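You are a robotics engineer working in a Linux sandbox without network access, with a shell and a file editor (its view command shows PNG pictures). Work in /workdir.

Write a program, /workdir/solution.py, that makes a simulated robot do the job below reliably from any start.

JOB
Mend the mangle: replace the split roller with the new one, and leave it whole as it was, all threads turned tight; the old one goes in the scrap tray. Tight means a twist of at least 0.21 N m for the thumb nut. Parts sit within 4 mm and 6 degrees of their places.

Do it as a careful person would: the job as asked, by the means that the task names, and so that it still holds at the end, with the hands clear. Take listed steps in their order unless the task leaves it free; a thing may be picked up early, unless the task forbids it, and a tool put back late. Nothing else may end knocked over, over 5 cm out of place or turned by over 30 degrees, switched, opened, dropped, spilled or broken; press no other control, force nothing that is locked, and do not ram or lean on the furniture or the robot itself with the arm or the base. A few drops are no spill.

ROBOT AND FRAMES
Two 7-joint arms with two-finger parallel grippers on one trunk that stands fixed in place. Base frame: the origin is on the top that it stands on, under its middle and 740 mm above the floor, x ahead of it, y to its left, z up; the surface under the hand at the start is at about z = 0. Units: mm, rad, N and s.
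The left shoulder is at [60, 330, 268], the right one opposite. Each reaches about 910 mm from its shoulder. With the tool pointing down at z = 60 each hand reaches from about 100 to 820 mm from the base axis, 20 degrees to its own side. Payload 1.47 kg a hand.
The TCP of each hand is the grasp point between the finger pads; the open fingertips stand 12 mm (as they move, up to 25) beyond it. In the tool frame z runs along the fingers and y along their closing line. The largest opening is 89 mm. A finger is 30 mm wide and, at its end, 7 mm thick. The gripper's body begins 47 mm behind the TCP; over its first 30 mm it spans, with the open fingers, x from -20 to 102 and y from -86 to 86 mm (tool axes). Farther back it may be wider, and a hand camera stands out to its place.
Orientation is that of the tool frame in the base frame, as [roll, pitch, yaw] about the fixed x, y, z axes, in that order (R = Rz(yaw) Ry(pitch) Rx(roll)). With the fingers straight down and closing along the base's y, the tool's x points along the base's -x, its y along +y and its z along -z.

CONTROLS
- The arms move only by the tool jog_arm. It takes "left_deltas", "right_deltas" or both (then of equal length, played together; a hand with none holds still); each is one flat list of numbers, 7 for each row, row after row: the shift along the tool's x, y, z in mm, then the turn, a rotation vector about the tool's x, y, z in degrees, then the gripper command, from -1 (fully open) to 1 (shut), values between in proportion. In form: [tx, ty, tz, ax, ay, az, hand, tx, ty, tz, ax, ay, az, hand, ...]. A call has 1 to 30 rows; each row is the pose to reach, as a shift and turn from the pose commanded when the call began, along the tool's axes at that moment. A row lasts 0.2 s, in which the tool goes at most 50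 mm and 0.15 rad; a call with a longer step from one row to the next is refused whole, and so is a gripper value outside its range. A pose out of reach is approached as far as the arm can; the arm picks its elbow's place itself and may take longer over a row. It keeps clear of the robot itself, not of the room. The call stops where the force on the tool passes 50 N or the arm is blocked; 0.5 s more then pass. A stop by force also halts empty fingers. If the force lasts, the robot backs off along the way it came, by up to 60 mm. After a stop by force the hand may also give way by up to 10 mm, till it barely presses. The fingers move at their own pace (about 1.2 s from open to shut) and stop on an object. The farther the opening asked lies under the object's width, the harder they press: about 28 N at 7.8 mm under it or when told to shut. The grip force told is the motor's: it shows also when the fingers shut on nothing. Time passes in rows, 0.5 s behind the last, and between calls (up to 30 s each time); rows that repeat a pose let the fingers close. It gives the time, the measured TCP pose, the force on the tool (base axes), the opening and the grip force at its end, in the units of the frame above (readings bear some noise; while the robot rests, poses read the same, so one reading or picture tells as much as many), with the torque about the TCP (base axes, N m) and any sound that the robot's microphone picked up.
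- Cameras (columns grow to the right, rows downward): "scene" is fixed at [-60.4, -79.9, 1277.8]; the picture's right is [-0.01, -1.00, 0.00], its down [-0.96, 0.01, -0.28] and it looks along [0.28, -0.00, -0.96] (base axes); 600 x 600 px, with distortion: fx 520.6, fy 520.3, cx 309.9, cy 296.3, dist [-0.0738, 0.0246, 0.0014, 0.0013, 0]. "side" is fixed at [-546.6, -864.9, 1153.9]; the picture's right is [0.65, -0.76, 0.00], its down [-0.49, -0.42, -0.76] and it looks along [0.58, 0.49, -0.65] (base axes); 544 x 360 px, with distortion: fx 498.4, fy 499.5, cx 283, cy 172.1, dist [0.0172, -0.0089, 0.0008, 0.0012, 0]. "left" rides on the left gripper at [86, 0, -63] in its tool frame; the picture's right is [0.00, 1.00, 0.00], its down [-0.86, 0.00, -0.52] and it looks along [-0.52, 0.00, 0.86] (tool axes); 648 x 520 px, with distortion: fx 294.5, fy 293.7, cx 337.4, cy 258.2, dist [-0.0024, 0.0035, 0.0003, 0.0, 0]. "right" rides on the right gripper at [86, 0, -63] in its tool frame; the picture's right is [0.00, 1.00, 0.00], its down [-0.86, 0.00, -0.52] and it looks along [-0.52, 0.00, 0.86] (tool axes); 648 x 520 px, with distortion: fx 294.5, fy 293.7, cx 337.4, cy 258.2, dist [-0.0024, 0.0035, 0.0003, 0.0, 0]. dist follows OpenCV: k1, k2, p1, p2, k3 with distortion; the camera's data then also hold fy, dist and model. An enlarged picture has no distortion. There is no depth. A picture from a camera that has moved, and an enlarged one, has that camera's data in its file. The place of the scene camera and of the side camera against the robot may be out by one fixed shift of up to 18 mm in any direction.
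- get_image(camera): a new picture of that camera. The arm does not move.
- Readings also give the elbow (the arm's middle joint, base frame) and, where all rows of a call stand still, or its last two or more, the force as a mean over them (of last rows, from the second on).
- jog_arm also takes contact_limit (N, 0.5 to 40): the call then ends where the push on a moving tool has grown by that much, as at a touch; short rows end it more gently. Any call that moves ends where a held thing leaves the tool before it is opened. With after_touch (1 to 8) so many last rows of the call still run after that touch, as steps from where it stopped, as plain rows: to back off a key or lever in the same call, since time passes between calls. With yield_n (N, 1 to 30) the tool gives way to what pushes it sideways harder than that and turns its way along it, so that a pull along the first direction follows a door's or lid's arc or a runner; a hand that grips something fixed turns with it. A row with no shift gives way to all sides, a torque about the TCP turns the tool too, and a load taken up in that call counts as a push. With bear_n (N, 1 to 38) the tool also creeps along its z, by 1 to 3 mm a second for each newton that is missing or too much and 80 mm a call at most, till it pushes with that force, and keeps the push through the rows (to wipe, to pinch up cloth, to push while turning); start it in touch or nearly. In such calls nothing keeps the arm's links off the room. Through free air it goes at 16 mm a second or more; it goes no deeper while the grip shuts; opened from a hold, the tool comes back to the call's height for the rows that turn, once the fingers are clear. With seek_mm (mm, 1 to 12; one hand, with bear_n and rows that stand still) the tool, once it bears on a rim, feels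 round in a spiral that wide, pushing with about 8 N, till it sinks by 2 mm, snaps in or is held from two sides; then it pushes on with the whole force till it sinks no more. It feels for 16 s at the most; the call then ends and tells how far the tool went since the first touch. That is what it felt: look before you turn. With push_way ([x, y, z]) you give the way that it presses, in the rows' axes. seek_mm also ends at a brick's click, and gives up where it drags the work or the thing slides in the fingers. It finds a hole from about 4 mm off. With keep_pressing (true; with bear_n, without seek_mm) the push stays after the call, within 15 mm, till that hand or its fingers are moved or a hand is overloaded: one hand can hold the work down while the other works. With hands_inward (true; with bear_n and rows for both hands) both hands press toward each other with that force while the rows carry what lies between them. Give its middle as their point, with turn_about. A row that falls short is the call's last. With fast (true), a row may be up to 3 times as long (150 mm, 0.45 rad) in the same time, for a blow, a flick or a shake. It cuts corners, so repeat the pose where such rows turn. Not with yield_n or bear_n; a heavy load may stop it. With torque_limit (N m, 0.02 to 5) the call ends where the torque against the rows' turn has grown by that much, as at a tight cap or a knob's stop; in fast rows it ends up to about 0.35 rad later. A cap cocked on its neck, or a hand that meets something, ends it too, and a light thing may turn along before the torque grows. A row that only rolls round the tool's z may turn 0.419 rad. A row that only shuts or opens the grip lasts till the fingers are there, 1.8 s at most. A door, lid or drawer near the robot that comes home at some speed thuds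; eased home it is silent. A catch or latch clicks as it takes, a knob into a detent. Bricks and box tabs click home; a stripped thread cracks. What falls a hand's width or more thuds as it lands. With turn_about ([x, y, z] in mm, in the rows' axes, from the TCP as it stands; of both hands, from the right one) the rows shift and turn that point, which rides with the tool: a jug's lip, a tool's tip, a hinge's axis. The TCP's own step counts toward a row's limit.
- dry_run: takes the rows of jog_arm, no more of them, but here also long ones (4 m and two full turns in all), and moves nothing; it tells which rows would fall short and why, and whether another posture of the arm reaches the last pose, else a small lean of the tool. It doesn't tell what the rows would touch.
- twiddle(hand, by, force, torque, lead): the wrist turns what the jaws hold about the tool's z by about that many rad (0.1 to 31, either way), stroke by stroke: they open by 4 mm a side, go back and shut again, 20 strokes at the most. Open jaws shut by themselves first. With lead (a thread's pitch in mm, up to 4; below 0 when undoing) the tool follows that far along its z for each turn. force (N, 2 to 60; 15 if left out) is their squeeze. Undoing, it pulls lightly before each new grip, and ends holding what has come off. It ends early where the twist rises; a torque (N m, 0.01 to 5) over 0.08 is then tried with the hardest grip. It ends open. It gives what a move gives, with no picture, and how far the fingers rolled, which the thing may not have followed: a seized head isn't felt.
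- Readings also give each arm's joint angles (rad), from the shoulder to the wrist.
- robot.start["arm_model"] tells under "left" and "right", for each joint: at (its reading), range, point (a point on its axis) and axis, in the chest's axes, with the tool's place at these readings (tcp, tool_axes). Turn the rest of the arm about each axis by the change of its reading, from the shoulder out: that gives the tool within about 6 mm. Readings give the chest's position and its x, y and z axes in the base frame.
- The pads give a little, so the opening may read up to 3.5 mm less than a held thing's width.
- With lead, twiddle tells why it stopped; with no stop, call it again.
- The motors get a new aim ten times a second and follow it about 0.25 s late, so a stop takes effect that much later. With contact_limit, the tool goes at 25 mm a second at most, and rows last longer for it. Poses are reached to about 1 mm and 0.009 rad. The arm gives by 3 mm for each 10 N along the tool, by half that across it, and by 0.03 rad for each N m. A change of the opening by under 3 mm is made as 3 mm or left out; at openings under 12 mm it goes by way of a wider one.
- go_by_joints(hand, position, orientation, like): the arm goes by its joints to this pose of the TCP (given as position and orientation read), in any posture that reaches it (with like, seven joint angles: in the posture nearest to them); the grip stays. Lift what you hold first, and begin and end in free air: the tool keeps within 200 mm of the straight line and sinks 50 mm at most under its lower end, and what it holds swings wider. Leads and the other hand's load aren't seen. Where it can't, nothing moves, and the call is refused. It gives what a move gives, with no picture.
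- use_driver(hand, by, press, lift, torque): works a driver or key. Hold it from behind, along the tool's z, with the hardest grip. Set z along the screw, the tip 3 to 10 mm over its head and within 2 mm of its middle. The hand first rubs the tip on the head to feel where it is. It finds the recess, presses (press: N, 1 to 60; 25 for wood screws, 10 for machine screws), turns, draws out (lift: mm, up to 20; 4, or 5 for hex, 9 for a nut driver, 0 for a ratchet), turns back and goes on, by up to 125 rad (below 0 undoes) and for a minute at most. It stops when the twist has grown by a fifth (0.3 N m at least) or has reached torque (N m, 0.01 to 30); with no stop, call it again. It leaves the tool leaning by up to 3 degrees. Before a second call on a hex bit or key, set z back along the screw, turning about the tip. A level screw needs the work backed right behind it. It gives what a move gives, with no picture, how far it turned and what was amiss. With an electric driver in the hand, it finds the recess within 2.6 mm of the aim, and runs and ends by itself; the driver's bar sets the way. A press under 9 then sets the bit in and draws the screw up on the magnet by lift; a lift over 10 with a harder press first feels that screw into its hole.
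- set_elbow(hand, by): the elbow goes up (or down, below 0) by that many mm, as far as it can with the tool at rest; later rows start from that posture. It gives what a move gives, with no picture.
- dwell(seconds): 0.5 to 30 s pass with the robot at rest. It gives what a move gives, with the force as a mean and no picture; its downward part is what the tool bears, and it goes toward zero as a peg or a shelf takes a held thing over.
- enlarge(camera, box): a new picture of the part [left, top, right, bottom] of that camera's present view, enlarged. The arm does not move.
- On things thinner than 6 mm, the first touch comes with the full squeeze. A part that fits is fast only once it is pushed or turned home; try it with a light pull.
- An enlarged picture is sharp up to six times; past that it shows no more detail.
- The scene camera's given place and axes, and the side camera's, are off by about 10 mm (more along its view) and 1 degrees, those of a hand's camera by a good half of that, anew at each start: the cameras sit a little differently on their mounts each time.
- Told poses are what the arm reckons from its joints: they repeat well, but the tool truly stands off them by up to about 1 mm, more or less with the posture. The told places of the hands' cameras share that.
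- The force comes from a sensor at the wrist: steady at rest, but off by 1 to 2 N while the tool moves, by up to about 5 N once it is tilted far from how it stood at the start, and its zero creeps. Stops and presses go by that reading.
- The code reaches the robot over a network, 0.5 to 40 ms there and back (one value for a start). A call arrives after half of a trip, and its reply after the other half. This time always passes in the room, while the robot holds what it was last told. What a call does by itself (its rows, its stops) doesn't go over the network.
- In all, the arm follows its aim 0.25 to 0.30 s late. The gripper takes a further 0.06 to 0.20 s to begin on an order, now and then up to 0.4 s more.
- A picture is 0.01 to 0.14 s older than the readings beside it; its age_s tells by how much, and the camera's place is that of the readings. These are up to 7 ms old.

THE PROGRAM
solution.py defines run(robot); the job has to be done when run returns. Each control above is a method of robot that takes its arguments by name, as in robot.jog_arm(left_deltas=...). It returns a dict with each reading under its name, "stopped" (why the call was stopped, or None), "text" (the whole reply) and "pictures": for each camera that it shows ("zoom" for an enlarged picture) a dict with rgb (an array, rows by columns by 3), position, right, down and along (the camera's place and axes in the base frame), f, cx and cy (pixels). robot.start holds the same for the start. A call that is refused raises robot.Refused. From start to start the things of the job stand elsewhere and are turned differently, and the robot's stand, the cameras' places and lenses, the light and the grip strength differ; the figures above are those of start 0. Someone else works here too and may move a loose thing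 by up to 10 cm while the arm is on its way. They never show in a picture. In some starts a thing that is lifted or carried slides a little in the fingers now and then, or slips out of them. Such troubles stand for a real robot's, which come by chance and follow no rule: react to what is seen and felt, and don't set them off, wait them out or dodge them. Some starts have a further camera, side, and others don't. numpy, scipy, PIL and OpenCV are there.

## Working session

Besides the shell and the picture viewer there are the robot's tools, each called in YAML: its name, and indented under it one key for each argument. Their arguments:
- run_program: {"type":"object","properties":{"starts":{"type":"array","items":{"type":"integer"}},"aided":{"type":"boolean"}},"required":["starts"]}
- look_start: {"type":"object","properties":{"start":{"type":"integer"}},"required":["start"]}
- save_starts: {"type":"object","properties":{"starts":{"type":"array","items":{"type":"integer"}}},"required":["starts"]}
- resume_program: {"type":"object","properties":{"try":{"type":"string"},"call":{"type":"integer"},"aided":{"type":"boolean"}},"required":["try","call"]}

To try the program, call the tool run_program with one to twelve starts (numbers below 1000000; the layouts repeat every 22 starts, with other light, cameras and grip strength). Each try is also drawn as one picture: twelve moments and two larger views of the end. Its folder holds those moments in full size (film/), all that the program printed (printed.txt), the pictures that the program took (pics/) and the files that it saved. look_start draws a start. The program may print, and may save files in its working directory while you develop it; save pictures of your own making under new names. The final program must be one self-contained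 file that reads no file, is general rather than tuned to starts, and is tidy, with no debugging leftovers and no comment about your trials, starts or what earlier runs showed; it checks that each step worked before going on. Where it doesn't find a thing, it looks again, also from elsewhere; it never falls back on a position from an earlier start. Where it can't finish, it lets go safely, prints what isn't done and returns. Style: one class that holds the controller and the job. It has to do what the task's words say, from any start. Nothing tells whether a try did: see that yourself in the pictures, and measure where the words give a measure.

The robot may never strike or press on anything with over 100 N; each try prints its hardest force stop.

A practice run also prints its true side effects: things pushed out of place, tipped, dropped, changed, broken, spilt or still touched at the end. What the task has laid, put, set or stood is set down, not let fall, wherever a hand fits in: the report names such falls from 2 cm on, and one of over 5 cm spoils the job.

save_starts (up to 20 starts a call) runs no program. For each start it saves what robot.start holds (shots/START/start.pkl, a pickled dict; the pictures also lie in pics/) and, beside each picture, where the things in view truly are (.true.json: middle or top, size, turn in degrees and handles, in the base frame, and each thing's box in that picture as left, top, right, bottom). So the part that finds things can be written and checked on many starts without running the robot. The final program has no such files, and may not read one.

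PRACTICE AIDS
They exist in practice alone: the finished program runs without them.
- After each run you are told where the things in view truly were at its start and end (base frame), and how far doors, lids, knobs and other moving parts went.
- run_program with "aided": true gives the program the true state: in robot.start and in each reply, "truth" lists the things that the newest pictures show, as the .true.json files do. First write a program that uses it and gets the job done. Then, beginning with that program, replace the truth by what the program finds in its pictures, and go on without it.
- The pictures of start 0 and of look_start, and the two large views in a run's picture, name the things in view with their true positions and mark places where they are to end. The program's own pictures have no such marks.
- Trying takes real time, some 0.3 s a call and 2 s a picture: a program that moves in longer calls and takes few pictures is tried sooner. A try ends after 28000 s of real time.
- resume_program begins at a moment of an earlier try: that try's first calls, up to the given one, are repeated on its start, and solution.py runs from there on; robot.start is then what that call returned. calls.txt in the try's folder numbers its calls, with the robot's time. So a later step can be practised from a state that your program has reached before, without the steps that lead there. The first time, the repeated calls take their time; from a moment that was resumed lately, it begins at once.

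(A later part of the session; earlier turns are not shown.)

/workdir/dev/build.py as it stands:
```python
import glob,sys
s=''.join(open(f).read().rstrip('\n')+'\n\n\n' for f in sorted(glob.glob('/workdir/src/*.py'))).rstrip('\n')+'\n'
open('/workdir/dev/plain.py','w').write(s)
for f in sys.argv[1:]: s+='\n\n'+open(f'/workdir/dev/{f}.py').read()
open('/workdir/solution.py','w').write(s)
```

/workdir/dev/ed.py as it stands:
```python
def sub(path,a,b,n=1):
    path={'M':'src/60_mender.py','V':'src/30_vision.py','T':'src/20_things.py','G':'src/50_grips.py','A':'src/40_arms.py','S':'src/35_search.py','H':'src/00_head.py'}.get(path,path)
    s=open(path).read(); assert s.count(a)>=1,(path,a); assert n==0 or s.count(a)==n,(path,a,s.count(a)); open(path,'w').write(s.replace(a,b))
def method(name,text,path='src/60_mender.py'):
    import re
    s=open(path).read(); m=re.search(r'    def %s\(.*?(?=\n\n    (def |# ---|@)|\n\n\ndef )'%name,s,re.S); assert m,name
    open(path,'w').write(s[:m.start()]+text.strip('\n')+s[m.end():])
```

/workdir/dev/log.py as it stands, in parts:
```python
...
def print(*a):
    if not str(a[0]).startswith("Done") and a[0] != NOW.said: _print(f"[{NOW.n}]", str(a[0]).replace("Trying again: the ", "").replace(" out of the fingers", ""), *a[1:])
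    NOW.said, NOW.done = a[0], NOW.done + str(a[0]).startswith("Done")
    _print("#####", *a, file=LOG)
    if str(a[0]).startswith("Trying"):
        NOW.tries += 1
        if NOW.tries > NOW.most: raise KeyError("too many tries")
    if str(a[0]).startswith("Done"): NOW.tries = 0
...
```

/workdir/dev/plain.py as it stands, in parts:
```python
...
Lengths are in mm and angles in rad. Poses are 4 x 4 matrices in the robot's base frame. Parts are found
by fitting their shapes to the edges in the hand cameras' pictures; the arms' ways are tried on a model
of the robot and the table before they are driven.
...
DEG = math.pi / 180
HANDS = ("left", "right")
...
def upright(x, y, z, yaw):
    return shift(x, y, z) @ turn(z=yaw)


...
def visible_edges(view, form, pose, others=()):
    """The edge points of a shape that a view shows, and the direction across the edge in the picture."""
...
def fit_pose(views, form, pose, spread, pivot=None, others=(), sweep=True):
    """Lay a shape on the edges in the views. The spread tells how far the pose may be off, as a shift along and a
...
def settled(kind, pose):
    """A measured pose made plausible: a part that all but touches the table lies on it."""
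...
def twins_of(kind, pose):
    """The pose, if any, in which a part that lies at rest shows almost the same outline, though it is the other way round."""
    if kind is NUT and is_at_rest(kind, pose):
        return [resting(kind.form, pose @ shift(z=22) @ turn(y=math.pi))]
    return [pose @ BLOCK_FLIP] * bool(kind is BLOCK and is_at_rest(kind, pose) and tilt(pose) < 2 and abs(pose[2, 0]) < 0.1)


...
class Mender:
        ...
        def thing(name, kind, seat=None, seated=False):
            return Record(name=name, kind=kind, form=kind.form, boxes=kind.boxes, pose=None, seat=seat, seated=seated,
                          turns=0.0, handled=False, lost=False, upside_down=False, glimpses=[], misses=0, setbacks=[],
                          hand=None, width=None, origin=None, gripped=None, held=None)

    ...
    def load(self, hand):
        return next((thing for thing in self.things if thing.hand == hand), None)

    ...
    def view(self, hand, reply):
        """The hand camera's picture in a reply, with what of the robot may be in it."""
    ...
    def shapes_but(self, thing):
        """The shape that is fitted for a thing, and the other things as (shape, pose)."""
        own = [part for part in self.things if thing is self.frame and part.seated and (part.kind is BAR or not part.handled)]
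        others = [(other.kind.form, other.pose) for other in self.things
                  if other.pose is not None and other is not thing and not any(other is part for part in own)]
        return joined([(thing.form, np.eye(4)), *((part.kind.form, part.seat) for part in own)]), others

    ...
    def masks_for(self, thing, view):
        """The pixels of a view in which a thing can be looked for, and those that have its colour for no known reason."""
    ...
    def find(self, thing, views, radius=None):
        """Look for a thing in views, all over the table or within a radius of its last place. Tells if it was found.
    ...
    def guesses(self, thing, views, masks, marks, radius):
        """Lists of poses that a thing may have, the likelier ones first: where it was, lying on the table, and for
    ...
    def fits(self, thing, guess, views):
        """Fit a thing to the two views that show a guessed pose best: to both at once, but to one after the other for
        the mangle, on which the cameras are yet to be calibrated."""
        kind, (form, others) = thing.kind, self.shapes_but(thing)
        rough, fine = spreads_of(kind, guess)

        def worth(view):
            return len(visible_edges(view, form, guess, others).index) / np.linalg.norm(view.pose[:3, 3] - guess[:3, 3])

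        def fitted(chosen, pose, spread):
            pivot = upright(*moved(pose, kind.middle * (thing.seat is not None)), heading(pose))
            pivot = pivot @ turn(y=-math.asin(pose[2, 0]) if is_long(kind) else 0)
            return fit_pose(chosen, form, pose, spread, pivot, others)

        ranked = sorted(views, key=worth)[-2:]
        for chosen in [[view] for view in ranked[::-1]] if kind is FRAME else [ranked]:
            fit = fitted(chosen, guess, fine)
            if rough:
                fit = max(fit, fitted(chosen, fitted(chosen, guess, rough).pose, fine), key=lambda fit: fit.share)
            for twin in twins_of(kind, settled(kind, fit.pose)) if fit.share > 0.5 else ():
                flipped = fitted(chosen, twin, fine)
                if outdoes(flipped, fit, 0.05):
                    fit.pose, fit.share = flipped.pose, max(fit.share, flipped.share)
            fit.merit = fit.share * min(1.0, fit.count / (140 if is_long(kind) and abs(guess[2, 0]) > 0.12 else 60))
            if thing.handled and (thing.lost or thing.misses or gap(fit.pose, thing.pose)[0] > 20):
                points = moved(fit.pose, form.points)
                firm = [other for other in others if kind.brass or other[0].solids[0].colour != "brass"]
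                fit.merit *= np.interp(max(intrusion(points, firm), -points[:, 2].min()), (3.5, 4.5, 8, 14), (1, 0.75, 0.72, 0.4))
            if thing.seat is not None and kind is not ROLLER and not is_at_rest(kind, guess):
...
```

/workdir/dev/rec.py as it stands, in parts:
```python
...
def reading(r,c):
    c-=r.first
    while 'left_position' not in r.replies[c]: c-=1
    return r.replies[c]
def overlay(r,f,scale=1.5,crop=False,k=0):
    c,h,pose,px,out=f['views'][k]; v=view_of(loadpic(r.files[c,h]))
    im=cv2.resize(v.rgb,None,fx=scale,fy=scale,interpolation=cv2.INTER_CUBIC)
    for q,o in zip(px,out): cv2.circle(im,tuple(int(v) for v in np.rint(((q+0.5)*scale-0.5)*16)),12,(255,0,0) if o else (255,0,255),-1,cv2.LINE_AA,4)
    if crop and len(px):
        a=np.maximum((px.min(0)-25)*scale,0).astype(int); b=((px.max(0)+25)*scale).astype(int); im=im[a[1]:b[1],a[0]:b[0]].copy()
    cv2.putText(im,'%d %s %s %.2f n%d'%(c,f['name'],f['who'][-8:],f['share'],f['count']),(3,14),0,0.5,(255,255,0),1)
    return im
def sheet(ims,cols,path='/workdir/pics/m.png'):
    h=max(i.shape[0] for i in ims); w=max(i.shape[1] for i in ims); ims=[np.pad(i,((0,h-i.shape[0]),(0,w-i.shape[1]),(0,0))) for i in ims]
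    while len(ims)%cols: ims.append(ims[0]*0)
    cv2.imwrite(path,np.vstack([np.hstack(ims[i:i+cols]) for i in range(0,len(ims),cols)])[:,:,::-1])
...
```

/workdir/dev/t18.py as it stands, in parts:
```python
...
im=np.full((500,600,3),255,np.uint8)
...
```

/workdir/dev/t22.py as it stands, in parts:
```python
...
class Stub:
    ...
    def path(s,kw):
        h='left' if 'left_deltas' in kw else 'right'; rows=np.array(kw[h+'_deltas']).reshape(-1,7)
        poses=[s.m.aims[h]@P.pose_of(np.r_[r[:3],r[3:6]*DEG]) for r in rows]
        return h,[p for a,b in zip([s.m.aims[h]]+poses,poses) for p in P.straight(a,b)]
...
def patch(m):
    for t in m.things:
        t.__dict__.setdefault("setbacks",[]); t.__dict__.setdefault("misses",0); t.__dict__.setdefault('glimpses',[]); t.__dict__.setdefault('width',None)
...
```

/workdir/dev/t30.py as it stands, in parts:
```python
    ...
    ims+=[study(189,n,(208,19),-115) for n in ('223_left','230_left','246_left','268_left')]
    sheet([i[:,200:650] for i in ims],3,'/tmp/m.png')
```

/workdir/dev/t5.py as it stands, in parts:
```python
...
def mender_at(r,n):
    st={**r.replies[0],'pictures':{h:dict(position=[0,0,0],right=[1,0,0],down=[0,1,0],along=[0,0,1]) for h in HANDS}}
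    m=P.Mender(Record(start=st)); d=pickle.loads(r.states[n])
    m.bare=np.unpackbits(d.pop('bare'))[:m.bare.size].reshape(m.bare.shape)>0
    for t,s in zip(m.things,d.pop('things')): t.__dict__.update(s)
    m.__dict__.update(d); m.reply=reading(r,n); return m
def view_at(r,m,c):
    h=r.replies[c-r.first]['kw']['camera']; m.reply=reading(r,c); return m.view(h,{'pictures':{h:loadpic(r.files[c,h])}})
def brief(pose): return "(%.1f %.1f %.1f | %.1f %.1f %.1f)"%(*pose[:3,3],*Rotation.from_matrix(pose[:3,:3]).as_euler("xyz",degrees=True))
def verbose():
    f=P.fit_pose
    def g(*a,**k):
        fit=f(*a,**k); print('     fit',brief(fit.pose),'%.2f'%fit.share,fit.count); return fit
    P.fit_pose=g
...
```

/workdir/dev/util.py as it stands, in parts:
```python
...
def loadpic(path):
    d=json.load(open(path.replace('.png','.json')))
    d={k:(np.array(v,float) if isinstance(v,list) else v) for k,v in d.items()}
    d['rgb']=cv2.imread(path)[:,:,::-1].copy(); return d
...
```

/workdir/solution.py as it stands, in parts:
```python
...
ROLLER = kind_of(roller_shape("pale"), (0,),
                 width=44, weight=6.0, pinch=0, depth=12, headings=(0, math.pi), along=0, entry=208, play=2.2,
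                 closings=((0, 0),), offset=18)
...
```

run_program:
  starts: [203]

```text
start 203: the program ran to its end; ended at 93 s after 64 calls; force stops 0; side effects: none; picture: runs/044_start203/film.png
truly, at the start (base frame, mm): mangle frame middle [168.0, 10.0, 117.0], turned -79.0 degrees; crank roller middle [173.0, -20.0, 64.0], turned -79.0 degrees; new roller middle [216.0, -437.0, 29.0], turned 83.0 degrees; bearing block middle [145.0, 129.0, 160.0], turned 101.0 degrees; bearing block middle [190.0, -108.0, 160.0], turned -79.0 degrees; leaf spring middle [168.0, 10.0, 190.0], turned -79.0 degrees; top bar middle [168.0, 10.0, 210.0], turned -79.0 degrees; thumb nut middle [125.0, 124.0, 227.0], turned -79.0 degrees; thumb nut middle [211.0, -104.0, 227.0], turned -79.0 degrees; split roller middle [168.0, 10.0, 129.0], turned -79.0 degrees; scrap top [317.0, 306.0, 4.0], turned -106.0 degrees
truly, at the end (base frame, mm): mangle frame middle [168.0, 10.0, 117.0], turned -79.0 degrees; crank roller middle [173.0, -20.0, 64.0], turned -79.0 degrees; new roller middle [216.0, -437.0, 29.0], turned 83.0 degrees; bearing block middle [145.0, 129.0, 160.0], turned 101.0 degrees; bearing block middle [190.0, -108.0, 160.0], turned -79.0 degrees; leaf spring middle [168.0, 10.0, 190.0], turned -79.0 degrees; top bar middle [168.0, 10.0, 210.0], turned -79.0 degrees; thumb nut middle [125.0, 124.0, 227.0], turned -79.0 degrees; thumb nut middle [211.0, -104.0, 227.0], turned -79.0 degrees; split roller middle [168.0, 10.0, 129.0], turned -79.0 degrees; scrap top [317.0, 306.0, 4.0], turned -106.0 degrees
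[62] Stopped: the new roller isn't to be seen. Not done: take off the first thumb nut, take off the second thumb nut, take off the top bar, take off the leaf spring, take off the first bearing block, take off the second bearing block, scrap the split roller, put in the new roller, put back the second bearing block, put back the first bearing block, put back the leaf spring, put back the top bar, put back the second thumb nut, put back the first thumb nut.
[64] steps 0/14 cpu 8
```

```bash
cd /workdir && grep "find\|get_" runs/044_start203/log.txt | cut -c1-220; sed -n 80,120p dev/log.py; cat dev/t22.py | head -40; grep -n "def spreads_of" -A16 src/*.py; grep -n "def roller_shape" -A10 src/20_things.py; grep -n "^ROLLER =" -A4 src/20_things.py
```

```text
7 t0 L get_ survey>look 
8 t0 R get_ survey>look 
      find mangle True None [0, 7, 8] (164.7 17.3 0.0 | 0.0 0.0 100.7) was None shares [0.87, 0.83]
11 t0 R get_ look_at>look 
14 t0 R get_ look_at>look 
17 t0 R get_ look_at>look 
23 t0 L get_ look_at>look 
26 t0 L get_ look_at>look 
29 t0 L get_ look_at>look 
      find leaflet True None [23, 26, 29] (565.6 -453.0 0.0 | 0.0 0.0 -91.1) was None shares [0.8, 0.7, 0.47]
      find scrap tray True None [23, 26, 29] (317.6 307.5 0.0 | 0.0 0.0 163.2) was None shares [0.87, 0.86, 0.34]
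      find new roller False None [23, 26, 29]  was None shares [0.45]
33 t0 L get_ look_at>look 
      find new roller False None [26, 29, 33]  was None shares [0.45, 0.35]
38 t0 R get_ look_at>look 
      find new roller False None [29, 33, 38]  was None shares [0.45]
43 t0 L get_ look_at>look 
      find new roller False None [33, 38, 43]  was None shares [0.45]
46 t0 L get_ look_at>look 
      find new roller False None [38, 43, 46]  was None shares [0.45]
52 t0 L get_ look_at>look 
      find new roller False None [43, 46, 52]  was None shares [0.45]
57 t0 R get_ look_at>look 
      find new roller False None [46, 52, 57]  was None shares [0.45]
62 t0 L get_ look_at>look 
      find new roller False None [52, 57, 62]  was None shares [0.45]
_find = Mender.find
def found_(self, thing, views, radius=None):
    first, before = len(FITS), thing.pose
    ok = _find(self, thing, views, radius)
    note("find", thing.name, ok, radius, [v.call for v in views][-3:], brief(thing.pose) if ok else "", "was", None if before is None else brief(before), "shares", sorted({round(float(f["share"]), 2) for f in FITS[first:]})[::-1][:3])
    return ok
Mender.find = found_
def restore(m, blob):
    d = pickle.loads(blob)
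    m.bare = np.unpackbits(d.pop("bare"))[:m.bare.size].reshape(m.bare.shape) > 0
    for t, s in zip(m.things, d.pop("things")): t.__dict__.update(s)
    m.__dict__.update(d)
def body(m): m.mend()
def run(robot):
    try:
        NOW.mender = Mender(Logged(robot))
        body(NOW.mender)
    except Exception:
        note(traceback.format_exc()); print("ABORT", traceback.format_exc().splitlines()[-1])
    finally:
        print("steps %d/14 cpu %.0f" % (NOW.done, NOW.total))
        pickle.dump(dict(fits=FITS, replies=REPLIES, states=STATES), open("record.pkl", "wb"))
import sys,warnings; warnings.simplefilter('ignore'); sys.path.insert(0,'/workdir/dev')
from t5 import *
class Stub:
    class Refused(Exception): pass
    def __init__(s,m,verbose=True): s.m=m; s.verbose=verbose; s.t=0; m.robot=s
    def put(s,h,q,pose):
        r=dict(s.m.reply); r[h+'_joint angles']=list(q); r[h+'_position']=list(pose[:3,3]); r[h+'_orientation']=list(Rotation.from_matrix(pose[:3,:3]).as_euler('xyz')); r['stopped']=None; r['text']=''; return r
    def path(s,kw):
        h='left' if 'left_deltas' in kw else 'right'; rows=np.array(kw[h+'_deltas']).reshape(-1,7)
        poses=[s.m.aims[h]@P.pose_of(np.r_[r[:3],r[3:6]*DEG]) for r in rows]
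        return h,[p for a,b in zip([s.m.aims[h]]+poses,poses) for p in P.straight(a,b)]
    def dry_run(s,**kw):
        h,path=s.path(kw); return dict(text='ok' if P.follow(s.m.arms[h],s.m.angles(h),[path])[1].all() else 'fall short')
    def jog_arm(s,**kw):
        h,path=s.path(kw); a,ok=P.follow(s.m.arms[h],s.m.angles(h),[path]); s.t+=0.2*len(path)+0.5
        if s.verbose: print('    jog',h,len(path),brief(path[-1]),a[0,-1].round(2),ok.all())
        return s.put(h,a[0,-1],path[-1])
    def go_by_joints(s,hand,position,orientation,like):
        arm=s.m.arms[hand]; tools=P.link_poses(arm,np.linspace(s.m.angles(hand),like,20))[:,6]@arm.tool; p=tools[:,:3,3]; u=(p[-1]-p[0]); L=np.linalg.norm(u); u/=L
        dev=np.linalg.norm(p-p[0]-np.clip((p-p[0])@u,0,L)[:,None]*u,axis=1).max(); s.t+=4
        if s.verbose: print('    joints',hand,brief(tools[-1]),np.round(like,2),'dev %.0f sink %.0f'%(dev,min(p[0,2],p[-1,2])-p[:,2].min()))
        return s.put(hand,like,tools[-1])
def patch(m):
    for t in m.things:
        t.__dict__.setdefault("setbacks",[]); t.__dict__.setdefault("misses",0); t.__dict__.setdefault('glimpses',[]); t.__dict__.setdefault('width',None)
if __name__=='__main__':
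    r=load('037_start148')
    for n in (460,464,451,435):
        m=mender_at(r,n); patch(m); Stub(m); m.last_view=view_at(r,m,458); m.reply=reading(r,n); part=m.things[5]; print(n,part.name,part.hand)
        t=time.time()
        if part.hand:
            grip=P.inverse(part.held)
            for _,end,hover in m.endings(part,m.frame,'left',grip,m.tool('left'))[:8]:
                chain=[P.raised(end@grip,hover),end@grip]
                if any(m.go('left',st,chain,part) for st in m.peeks(part,chain[0],m.frame)): print('went'); break
        else: print(m.go('left',m.waiting_poses['left']))
        print('%.1fs'%(time.time()-t))
src/35_search.py:226:def spreads_of(kind, guess):
src/35_search.py-227-    """How far a guessed pose may be off in a rough fit, or None if it needs none, and in the fine one."""
src/35_search.py-228-    if kind is FRAME:
src/35_search.py-229-        return None, [15, 15, 6, 0.012, 0.012, 0.08]
src/35_search.py-230-    if kind is ROLLER:
src/35_search.py-231-        return None, [8, 6, 6, 0.001, 0.06, 0.06]
src/35_search.py-232-    if kind is TRAY or kind is REST or kind is LEAFLET:
src/35_search.py-233-        return [20, 20, 1.5, 0.003, 0.003, 0.08], [8, 8, 2, 0.005, 0.005, 0.04]
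src/35_search.py-234-    if is_at_rest(kind, guess):
src/35_search.py-235-        return None, [8, 8, 0, 0, 0, 0.06] if is_long(kind) else [3, 3, 0, 0, 0, 0.25]
src/35_search.py-236-    if is_long(kind):
src/35_search.py-237-        return [10, 10, 8, 0.25, 0.06, 0.06], [4, 3, 3, 0.1, 0.02, 0.02]
src/35_search.py-238-    return None, [2.5, 2.5, 2.5, 0.15, 0.15, 0.15]
src/35_search.py-239-
src/35_search.py-240-
27:def roller_shape(colour):
28-    return shape([rod(22, (-99.7, 99.7), colour, axis=0), rod(15.8, (-109.5, 109.5), None, axis=0),
29-                  rod(6.1, (-136, 136), None, axis=0, sides=16)], 4)
30-
31-
32-def tray_walls(inner, outer, heights, corner=0):
33-    half = outer - corner
34-    return [*(box((-100 - half, 100 + half), (inner * side, outer * side), heights, None) for side in (1, -1)),
35-            *(box(((100 + inner) * end, (100 + outer) * end), (-half, half), heights, None) for end in (1, -1))]
36-
37-
91:ROLLER = kind_of(roller_shape("pale"), (0,),
92-                 width=44, weight=6.0, pinch=0, depth=12, headings=(0, math.pi), along=0, entry=208, play=2.2,
93-                 closings=((0, 0),), offset=18)
94-TRAY = kind_of(tray_shape(), (3,), extra=tray_walls(50.5, 56.5, (0, 30)))
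95-REST = kind_of(shape([box((-130, 130), (-30, 30), (0, 8), "wood"),
```

```bash
cd /workdir && cat > dev/t31.py <<'E'
import sys; sys.path.insert(0,'/workdir/dev')
from t22 import *
r=load('044_start203')
m=mender_at(r,30); patch(m)
views=[]
for h in HANDS:
    m.reply=reading(r,0); views.append(m.view(h,{'pictures':{h:loadpic(r.files[0,h])}}))
views+=[view_at(r,m,c) for c in (7,8,11,14,17,23,26,29,33,38,43,46,52,57)]
th=m.new
masks,marks=zip(*(m.masks_for(th,v) for v in views))
for poses in m.guesses(th,views,masks,marks,None): print([brief(p) for p in poses])
verbose()
print(m.find(th,views))
ims=[]
for k in (1,3,11,15):
    v=views[k]; im=v.rgb.copy(); im[marks[k]>0]=(255,0,255); im[masks[k]==0]//=2; ims.append(im)
sheet(ims,2,'/tmp/m.png')
E
python3 dev/t31.py
```

```text
['(214.0 -438.0 30.0 | 0.0 0.0 84.0)']
     fit (213.2 -435.0 27.8 | 0.0 -3.8 83.1) 0.45 394
False
```

View /tmp/m.png

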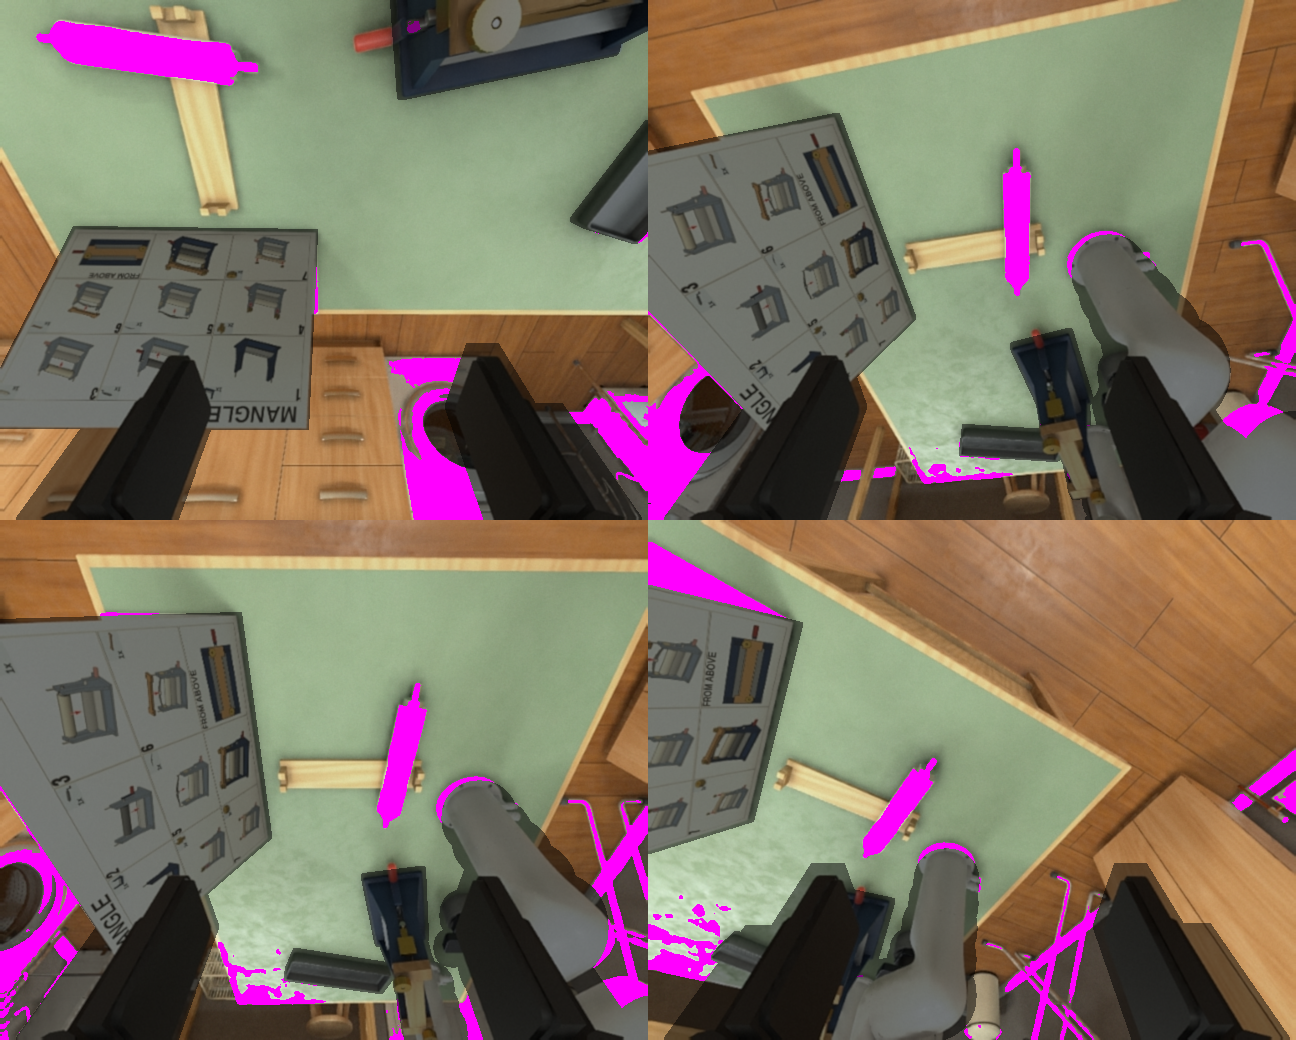

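```bash
cd /workdir && cat >> dev/t31.py <<'E'
g=upright(214,-438,30,84*DEG); form,others=m.shapes_but(th)
ims=[]
for c,v in zip(('0L','0R',7,8,11,14,17,23,26,29,33,38,43,46,52,57),views):
    n=len(visible_edges(v,form,g,others).index)
    if n>30:
        print(c,v.hand,'worth %.2f'%(n/np.linalg.norm(v.pose[:3,3]-g[:3,3])),n,end=' ')
        P.fit_pose([v],form,g,[8,6,6,0.001,0.06,0.06],g,others)
f=[f for f in r.fits if f['name']=='ROLLER'][0]
sheet([overlay(r,f,3,True,k) for k in range(2)],2,'/tmp/m.png')
E
python3 dev/t31.py
```

```text
['(214.0 -438.0 30.0 | 0.0 0.0 84.0)']
     fit (213.2 -435.0 27.8 | 0.0 -3.8 83.1) 0.45 394
False
0L left worth 0.06 40      fit (214.0 -439.4 29.6 | -0.0 -2.6 84.1) 0.93 27
0R right worth 0.47 238      fit (213.1 -435.2 27.6 | 0.0 -3.7 83.1) 0.77 194
7 left worth 0.09 111      fit (207.1 -441.3 33.1 | 0.0 -3.5 83.2) 0.94 80
8 right worth 0.46 241      fit (217.3 -433.0 30.1 | -0.0 0.1 83.4) 0.73 200
14 right worth 0.16 114      fit (212.2 -442.7 30.7 | 0.0 -0.1 82.9) 0.74 74
17 right worth 0.26 165      fit (210.6 -438.9 29.9 | 0.1 -2.8 82.0) 0.84 123
23 left worth 0.21 148      fit (214.1 -437.9 29.7 | 0.0 -4.3 83.1) 0.83 117
29 left worth 0.22 136      fit (213.4 -440.3 31.3 | 0.0 -1.6 82.4) 0.85 94
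33 left worth 0.24 219      fit (212.0 -438.5 29.0 | 0.1 -5.8 82.1) 0.91 179
38 right worth 0.45 238      fit (217.2 -433.4 30.6 | 0.0 0.3 84.4) 0.78 200
43 left worth 0.17 208      fit (209.3 -435.7 27.0 | 0.0 -3.9 82.7) 0.87 180
46 left worth 0.28 162      fit (215.1 -439.8 31.3 | -0.0 -0.9 84.1) 0.80 121
57 right worth 0.39 230      fit (221.0 -429.8 30.3 | -0.0 1.2 83.8) 0.84 190
```

View /tmp/m.png

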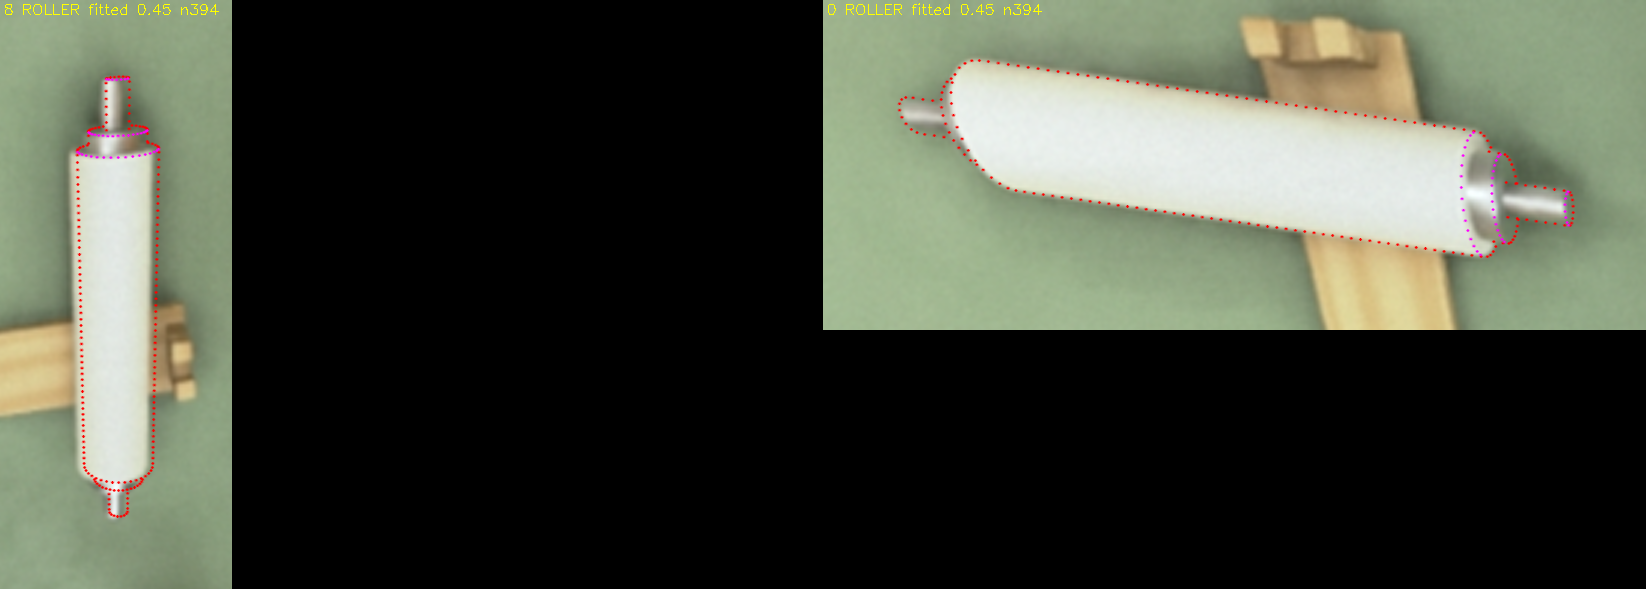

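```bash
cd /workdir && cp -r src /tmp/src_bak11 && cp dev/plain.py /tmp/plain_old.py && for k in "new roller" "scrap tray" "leaflet"; do echo $k; for f in runs/0{3,4}*/log.txt; do grep -m1 "find $k .* was None" $f | sed 's/.*find [a-z ]* \(True\|False\).*shares \[\([0-9.]*\).*/\2\1/' | sed 's/True//'; done | sort | tr '\n' ' '; echo; done
python3 - <<'E'
import sys; sys.path.insert(0,'dev')
from ed import sub
sub('M','''        """Fit a thing to the two views that show a guessed pose best: to both at once, but to one after the other for
        the mangle, on which the cameras are yet to be calibrated."""''','''        """Fit a thing to the two views that show a guessed pose best: to both at once, but to one after the other for
        the mangle, on which the cameras are yet to be calibrated. Far views may disagree by a few millimetres, so at
        first sight it is enough that the thing fits each of them close by."""''')
sub('M','''            for twin in twins_of(kind, settled(kind, fit.pose)) if fit.share > 0.5 else ():
''','''            if thing.pose is None and len(chosen) > 1 and fit.share > 0.25:
                fit.share = max(fit.share, 0.9 * min(fitted([view], fit.pose, fine).share for view in chosen))
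            for twin in twins_of(kind, settled(kind, fit.pose)) if fit.share > 0.5 else ():
''')
E
python3 dev/build.py
cat > dev/t32.py <<'E'
import sys; sys.path.insert(0,'/workdir/dev')
from t22 import *
import re, os, multiprocessing as mp, importlib.util
sp=importlib.util.spec_from_file_location('old','/tmp/plain_old.py'); 
def one(d):
    name=os.path.basename(d)
    try:
        log=open(d+'/log.txt').read(); r=load(name)
        if r.first: return None
        head=log[:log.index('find leaflet')]; calls=[int(x) for x in re.findall(r'^(\d+) t\d+ (?:cpu\S+ )?[LR] get_',head,re.M)]
        m=mender_at(r,calls[-1]); patch(m)
    except Exception as e: return None
    for t in m.things: t.__dict__.setdefault('boxes',t.kind.boxes)
    views=[]
    for h in HANDS:
        m.reply=reading(r,0); views.append(m.view(h,{'pictures':{h:loadpic(r.files[0,h])}}))
    views+=[view_at(r,m,c) for c in calls]
    out=name
    for th in (m.leaflet,m.tray,m.new):
        th.pose=None
    for th in (m.leaflet,m.tray,m.new):
        got=[]; f=m.fits
        def fits(*a):
            for fit in f(*a): got.append((fit.merit,fit.pose)); yield fit
        m.fits=fits; ok=m.find(th,views); del m.fits
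        was=re.search(r'find %s True None .*? \((\S+) (\S+) '%th.name,log)
        off=np.hypot(th.pose[0,3]-float(was[1]),th.pose[1,3]-float(was[2])) if ok and was else -1
        wrong=max([g for g,p in got if not ok or np.hypot(*(p[:2,3]-th.pose[:2,3]))>30] or [0])
        out+=' | %s %.2f wrong %.2f off %.0f'%('ok' if ok else 'NO',max([g for g,_ in got] or [0]),wrong,off)
    return out
if __name__=='__main__':
    ds=sorted(os.path.dirname(f) for f in glob.glob('/workdir/runs/0[34]*/record.pkl'))
    with mp.Pool(os.cpu_count()) as p:
        for o in p.imap(one,ds):
            if o: print(o,flush=True)
E
nproc; OMP_NUM_THREADS=1 timeout 560 python3 dev/t32.py > /tmp/t32.txt 2>&1; wc -l /tmp/t32.txt; cat /tmp/t32.txt | cut -c1-130
```

```text
new roller
0.45False 0.51False 0.64 0.69 0.69 0.7 0.72 0.72 0.72 0.72 0.73 0.73 0.73 0.74 0.76 0.76 0.76 0.77 0.77 0.77 0.78 0.78 0.78 0.78 0.8 0.8 0.81 0.81 0.82 0.82 0.82 0.82 0.82 0.82 0.83 0.83 0.83 0.83 0.84 0.84 0.84 0.84 0.84 0.84 0.84 0.84 0.85 0.85 0.85 0.85 0.86 0.86 0.87 0.87 0.87 0.87 0.87 0.88 
scrap tray
0.77 0.79 0.82 0.83 0.83 0.85 0.86 0.87 0.87 0.87 0.88 0.88 0.88 0.88 0.89 0.89 0.89 0.89 0.9 0.91 0.91 0.91 0.91 0.92 0.92 0.92 0.92 0.92 0.92 0.93 0.93 0.93 0.94 0.94 0.94 0.94 0.94 0.94 0.95 0.95 0.95 0.95 0.95 0.95 0.95 0.95 0.95 0.96 0.98 0.98 0.98 0.98 0.98 0.99 0.99 0.99 1.0 1.0 
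leaflet
0.63 0.65 0.65 0.66 0.77 0.78 0.79 0.79 0.8 0.8 0.82 0.82 0.82 0.83 0.83 0.84 0.84 0.84 0.85 0.85 0.85 0.86 0.86 0.87 0.88 0.88 0.88 0.88 0.89 0.89 0.9 0.91 0.91 0.92 0.93 0.93 0.93 0.93 0.94 0.96 0.97 0.97 0.97 0.98 0.98 0.98 0.99 0.99 0.99 0.99 0.99 0.99 1.0 1.0 1.0 1.0 1.0 1.0 
2
58 /tmp/t32.txt
033_start136 | ok 0.84 wrong 0.58 off 0 | ok 0.98 wrong 0.00 off 0 | ok 0.76 wrong 0.25 off 0
033_start137 | ok 1.00 wrong 0.44 off 0 | ok 0.83 wrong 0.34 off 0 | ok 0.72 wrong 0.17 off 0
033_start138 | ok 0.98 wrong 0.39 off 0 | ok 0.82 wrong 0.00 off 0 | ok 0.71 wrong 0.58 off 14
033_start139 | ok 0.97 wrong 0.53 off 0 | ok 0.79 wrong 0.24 off 0 | ok 0.82 wrong 0.32 off 0
033_start140 | ok 0.93 wrong 0.53 off 0 | ok 0.95 wrong 0.22 off 0 | ok 0.86 wrong 0.19 off 0
033_start141 | ok 0.93 wrong 0.41 off 0 | ok 0.89 wrong 0.51 off 0 | ok 0.85 wrong 0.40 off 0
033_start142 | ok 0.80 wrong 0.60 off 0 | ok 0.94 wrong 0.38 off 0 | ok 0.79 wrong 0.33 off 0
033_start143 | ok 0.87 wrong 0.58 off 0 | ok 0.91 wrong 0.00 off 0 | ok 0.84 wrong 0.30 off 0
033_start144 | ok 0.93 wrong 0.45 off 0 | ok 0.92 wrong 0.00 off 0 | ok 0.81 wrong 0.42 off 0
033_start145 | ok 0.89 wrong 0.68 off 0 | ok 1.00 wrong 0.31 off 0 | ok 0.85 wrong 0.22 off 0
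033_start146 | ok 1.00 wrong 0.63 off 0 | ok 0.95 wrong 0.23 off 0 | ok 0.85 wrong 0.17 off 0
033_start147 | ok 1.00 wrong 0.53 off 0 | ok 0.92 wrong 0.28 off 0 | ok 0.87 wrong 0.00 off 0
037_start148 | ok 0.84 wrong 0.48 off 0 | ok 0.98 wrong 0.61 off 0 | ok 0.85 wrong 0.00 off 8
037_start149 | ok 0.84 wrong 0.58 off 0 | ok 0.95 wrong 0.31 off 0 | ok 0.85 wrong 0.23 off 0
037_start150 | ok 0.90 wrong 0.68 off 0 | ok 0.94 wrong 0.29 off 0 | ok 0.76 wrong 0.34 off 0
037_start151 | ok 0.98 wrong 0.67 off 0 | ok 0.91 wrong 0.24 off 0 | ok 0.87 wrong 0.44 off 0
037_start152 | ok 0.91 wrong 0.70 off 0 | ok 0.87 wrong 0.50 off 0 | ok 0.86 wrong 0.00 off 0
037_start153 | ok 0.90 wrong 0.69 off 0 | ok 0.88 wrong 0.53 off 0 | ok 0.84 wrong 0.18 off 0
037_start154 | ok 0.96 wrong 0.49 off 0 | ok 0.83 wrong 0.42 off 0 | ok 0.86 wrong 0.18 off 0
037_start155 | ok 0.88 wrong 0.63 off 0 | ok 0.94 wrong 0.00 off 0 | ok 0.77 wrong 0.26 off 0
037_start156 | ok 0.85 wrong 0.43 off 0 | ok 0.92 wrong 0.00 off 0 | ok 0.85 wrong 0.47 off 0
037_start157 | ok 0.82 wrong 0.65 off 832 | ok 0.88 wrong 0.50 off 0 | ok 0.78 wrong 0.33 off 1
037_start158 | ok 0.83 wrong 0.45 off 0 | ok 0.94 wrong 0.17 off 0 | ok 0.81 wrong 0.20 off 0
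037_start159 | ok 0.83 wrong 0.47 off 0 | ok 0.85 wrong 0.29 off 0 | ok 0.70 wrong 0.00 off 5
038_start100 | ok 0.98 wrong 0.30 off 0 | ok 0.91 wrong 0.48 off 0 | ok 0.74 wrong 0.32 off 2
038_start101 | ok 0.87 wrong 0.64 off 0 | ok 0.95 wrong 0.30 off 0 | ok 0.84 wrong 0.20 off 0
038_start103 | ok 1.00 wrong 0.41 off 0 | ok 0.91 wrong 0.00 off 0 | ok 0.87 wrong 0.00 off 0
038_start106 | ok 1.00 wrong 0.65 off 0 | ok 0.87 wrong 0.18 off 0 | ok 0.78 wrong 0.41 off 0
038_start110 | ok 0.88 wrong 0.55 off 0 | ok 0.94 wrong 0.50 off 0 | ok 0.85 wrong 0.23 off 0
038_start111 | ok 0.85 wrong 0.42 off 0 | ok 0.89 wrong 0.34 off 0 | ok 0.76 wrong 0.48 off 0
039_start160 | ok 0.98 wrong 0.37 off 0 | ok 0.92 wrong 0.00 off 0 | ok 0.76 wrong 0.37 off 0
039_start161 | ok 0.99 wrong 0.41 off 0 | ok 0.95 wrong 0.28 off 0 | ok 0.73 wrong 0.31 off 0
039_start162 | ok 0.97 wrong 0.60 off 0 | ok 0.89 wrong 0.23 off 0 | ok 0.88 wrong 0.19 off 0
039_start163 | ok 0.89 wrong 0.35 off 0 | ok 0.95 wrong 0.61 off 0 | ok 0.84 wrong 0.39 off 0
039_start164 | ok 0.91 wrong 0.38 off 0 | ok 0.94 wrong 0.37 off 0 | ok 0.78 wrong 0.00 off 2
039_start165 | ok 0.85 wrong 0.51 off 0 | ok 0.88 wrong 0.30 off 0 | ok 0.76 wrong 0.24 off 0
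039_start166 | ok 0.77 wrong 0.41 off 0 | ok 0.83 wrong 0.00 off 0 | ok 0.76 wrong 0.00 off 1
039_start167 | ok 0.85 wrong 0.65 off 0 | ok 1.00 wrong 0.30 off 0 | ok 0.88 wrong 0.37 off 0
039_start168 | ok 0.95 wrong 0.45 off 0 | ok 0.96 wrong 0.43 off 0 | ok 0.89 wrong 0.00 off 0
039_start169 | ok 0.99 wrong 0.51 off 0 | ok 0.92 wrong 0.26 off 0 | ok 0.87 wrong 0.00 off 0
039_start170 | ok 0.84 wrong 0.38 off 3 | ok 0.92 wrong 0.00 off 0 | ok 0.75 wrong 0.00 off 0
039_start171 | ok 0.89 wrong 0.66 off 0 | ok 0.99 wrong 0.31 off 0 | ok 0.84 wrong 0.27 off 0
040_start170 | ok 0.84 wrong 0.37 off 4 | ok 0.98 wrong 0.46 off 0 | ok 0.75 wrong 0.39 off 0
040_start172 | ok 1.00 wrong 0.60 off 0 | ok 0.89 wrong 0.36 off 0 | ok 0.81 wrong 0.31 off 0
040_start173 | ok 0.99 wrong 0.53 off 0 | ok 0.94 wrong 0.00 off 0 | ok 0.86 wrong 0.41 off 0
040_start174 | ok 0.93 wrong 0.69 off 0 | ok 0.93 wrong 0.35 off 0 | ok 0.88 wrong 0.00 off 0
040_start175 | ok 0.89 wrong 0.59 off 0 | ok 0.98 wrong 0.59 off 0 | ok 0.87 wrong 0.24 off 1
040_start176 | ok 0.86 wrong 0.48 off 0 | ok 0.91 wrong 0.33 off 0 | ok 0.81 wrong 0.00 off 1
040_start177 | ok 0.81 wrong 0.51 off 0 | ok 0.86 wrong 0.00 off 0 | ok 0.73 wrong 0.14 off 0
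040_start178 | ok 0.84 wrong 0.52 off 0 | ok 0.93 wrong 0.00 off 0 | ok 0.79 wrong 0.34 off 0
040_start179 | ok 0.84 wrong 0.58 off 0 | ok 0.99 wrong 0.00 off 0 | ok 0.82 wrong 0.26 off 2
040_start180 | ok 0.84 wrong 0.61 off 0 | ok 0.99 wrong 0.35 off 0 | ok 0.83 wrong 0.22 off 0
040_start181 | ok 0.99 wrong 0.44 off 0 | ok 0.89 wrong 0.23 off 0 | ok 0.72 wrong 0.00 off 0
040_start182 | ok 0.91 wrong 0.46 off 0 | ok 0.98 wrong 0.00 off 0 | ok 0.64 wrong 0.51 off 0
042_start184 | ok 0.97 wrong 0.60 off 0 | ok 0.87 wrong 0.23 off 0 | ok 0.90 wrong 0.22 off 0
042_start189 | ok 0.84 wrong 0.64 off 0 | ok 0.95 wrong 0.24 off 0 | ok 0.86 wrong 0.24 off 0
042_start190 | ok 0.90 wrong 0.39 off 0 | ok 0.95 wrong 0.28 off 0 | ok 0.88 wrong 0.24 off 0
044_start203 | ok 0.86 wrong 0.42 off 0 | ok 0.87 wrong 0.34 off 0 | ok 0.69 wrong 0.45 off -1
```

```bash
cd /workdir && python3 - <<'E'
import sys; sys.path.insert(0,'dev')
from ed import sub
sub('M','''first sight it is enough that the thing fits each of them close by."""''','''first sight it is enough that the slim roller fits each of them close by."""''')
sub('M','''if thing.pose is None and len(chosen) > 1 and fit.share > 0.25:''','''if kind is ROLLER and thing.pose is None and fit.share > 0.25:''')
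E
python3 dev/build.py; sed -n '/    def fits/,/^    def table/p' solution.py
OMP_NUM_THREADS=1 timeout 560 python3 dev/t32.py > /tmp/t32b.txt 2>&1; wc -l /tmp/t32b.txt; grep -c NO /tmp/t32b.txt; python3 - <<'E'
import re
rows=[re.findall(r'(ok|NO) (\S+) wrong (\S+) off (\S+)',l) for l in open('/tmp/t32b.txt')]
names=[l.split()[0] for l in open('/tmp/t32b.txt')]
for k,n in enumerate(('leaflet','tray','roller')):
    print(n,'true min',sorted(float(r[k][1]) for r in rows)[:4],'wrong max',sorted(float(r[k][2]) for r in rows)[-4:],'moved',[(a,r[k][3]) for a,r in zip(names,rows) if float(r[k][3])>6])
E
grep "find leaflet" runs/037_start157/log.txt | cut -c1-150; grep "find new roller" runs/033_start138/log.txt runs/037_start148/log.txt | cut -c1-190 | head
```

```text
    def fits(self, thing, guess, views):
        """Fit a thing to the two views that show a guessed pose best: to both at once, but to one after the other for
        the mangle, on which the cameras are yet to be calibrated. Far views may disagree by a few millimetres, so at
        first sight it is enough that the slim roller fits each of them close by."""
        kind, (form, others) = thing.kind, self.shapes_but(thing)
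        rough, fine = spreads_of(kind, guess)

        def worth(view):
            return len(visible_edges(view, form, guess, others).index) / np.linalg.norm(view.pose[:3, 3] - guess[:3, 3])

        def fitted(chosen, pose, spread):
            pivot = upright(*moved(pose, kind.middle * (thing.seat is not None)), heading(pose))
            pivot = pivot @ turn(y=-math.asin(pose[2, 0]) if is_long(kind) else 0)
            return fit_pose(chosen, form, pose, spread, pivot, others)

        ranked = sorted(views, key=worth)[-2:]
        for chosen in [[view] for view in ranked[::-1]] if kind is FRAME else [ranked]:
            fit = fitted(chosen, guess, fine)
            if rough:
                fit = max(fit, fitted(chosen, fitted(chosen, guess, rough).pose, fine), key=lambda fit: fit.share)
            if kind is ROLLER and thing.pose is None and fit.share > 0.25:
                fit.share = max(fit.share, 0.9 * min(fitted([view], fit.pose, fine).share for view in chosen))
            for twin in twins_of(kind, settled(kind, fit.pose)) if fit.share > 0.5 else ():
                flipped = fitted(chosen, twin, fine)
                if outdoes(flipped, fit, 0.05):
                    fit.pose, fit.share = flipped.pose, max(fit.share, flipped.share)
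            fit.merit = fit.share * min(1.0, fit.count / (140 if is_long(kind) and abs(guess[2, 0]) > 0.12 else 60))
            if thing.handled and (thing.lost or thing.misses or gap(fit.pose, thing.pose)[0] > 20):
                points = moved(fit.pose, form.points)
                firm = [other for other in others if kind.brass or other[0].solids[0].colour != "brass"]
                fit.merit *= np.interp(max(intrusion(points, firm), -points[:, 2].min()), (3.5, 4.5, 8, 14), (1, 0.75, 0.72, 0.4))
            if thing.seat is not None and kind is not ROLLER and not is_at_rest(kind, guess):
                fit.merit *= 0.93 if kind is BAR or is_level(kind, fit.pose) else 0.87
            yield fit

    def table(self, views):
58 /tmp/t32b.txt
0
leaflet true min [0.63, 0.65, 0.65, 0.66] wrong max [0.68, 0.69, 0.69, 0.7] moved []
tray true min [0.77, 0.79, 0.82, 0.83] wrong max [0.55, 0.59, 0.61, 0.61] moved []
roller true min [0.64, 0.69, 0.7, 0.71] wrong max [0.47, 0.48, 0.51, 0.58] moved [('033_start138', '14'), ('037_start148', '8')]
      find leaflet True None [23, 27, 30] (-101.9 148.9 0.0 | 0.0 0.0 -47.3) was None shares [0.65, 0.64, 0.59]
runs/033_start138/log.txt:      find new roller True None [23, 26, 29] (854.5 -23.1 27.6 | 0.0 0.2 159.6) was None shares [0.8, 0.42, 0.25]
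runs/033_start138/log.txt:      find new roller True 150 [105] (853.9 -21.7 26.9 | -0.0 1.2 159.7) was (854.5 -23.1 27.6 | 0.0 0.2 159.6) shares [0.85]
runs/033_start138/log.txt:      find new roller True 150 [123] (854.1 -20.1 28.1 | 0.0 -0.3 159.0) was (853.9 -21.7 26.9 | -0.0 1.2 159.7) shares [0.81, 0.71, 0.35]
runs/033_start138/log.txt:      find new roller True 150 [126] (868.8 -18.2 29.6 | 0.0 -4.4 164.5) was (854.1 -20.1 28.1 | 0.0 -0.3 159.0) shares [0.77, 0.72, 0.42]
runs/033_start138/log.txt:      find new roller True 150 [236] (850.8 -23.0 29.6 | 0.0 -0.2 159.6) was (868.8 -18.2 29.6 | 0.0 -4.4 164.5) shares [0.95, 0.94]
runs/033_start138/log.txt:      find new roller True 150 [245] (850.8 -21.3 30.4 | 0.0 0.4 159.5) was (850.8 -23.0 29.6 | 0.0 -0.2 159.6) shares [0.92, 0.6]
runs/037_start148/log.txt:      find new roller True None [24, 27, 30] (859.3 53.5 25.6 | -0.0 2.1 87.0) was None shares [0.83]
runs/037_start148/log.txt:      find new roller True 260 [178] (858.0 51.8 28.9 | 0.0 1.0 88.8) was (859.3 53.5 25.6 | -0.0 2.1 87.0) shares [0.98, 0.95]
runs/037_start148/log.txt:      find new roller True 260 [181] (856.9 51.3 28.5 | -0.0 0.1 90.1) was (858.0 51.8 28.9 | 0.0 1.0 88.8) shares [0.98]
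runs/037_start148/log.txt:      find new roller True 260 [184] (856.8 50.7 28.7 | -0.0 -0.6 91.1) was (856.9 51.3 28.5 | -0.0 0.1 90.1) shares [0.97, 0.96]
```

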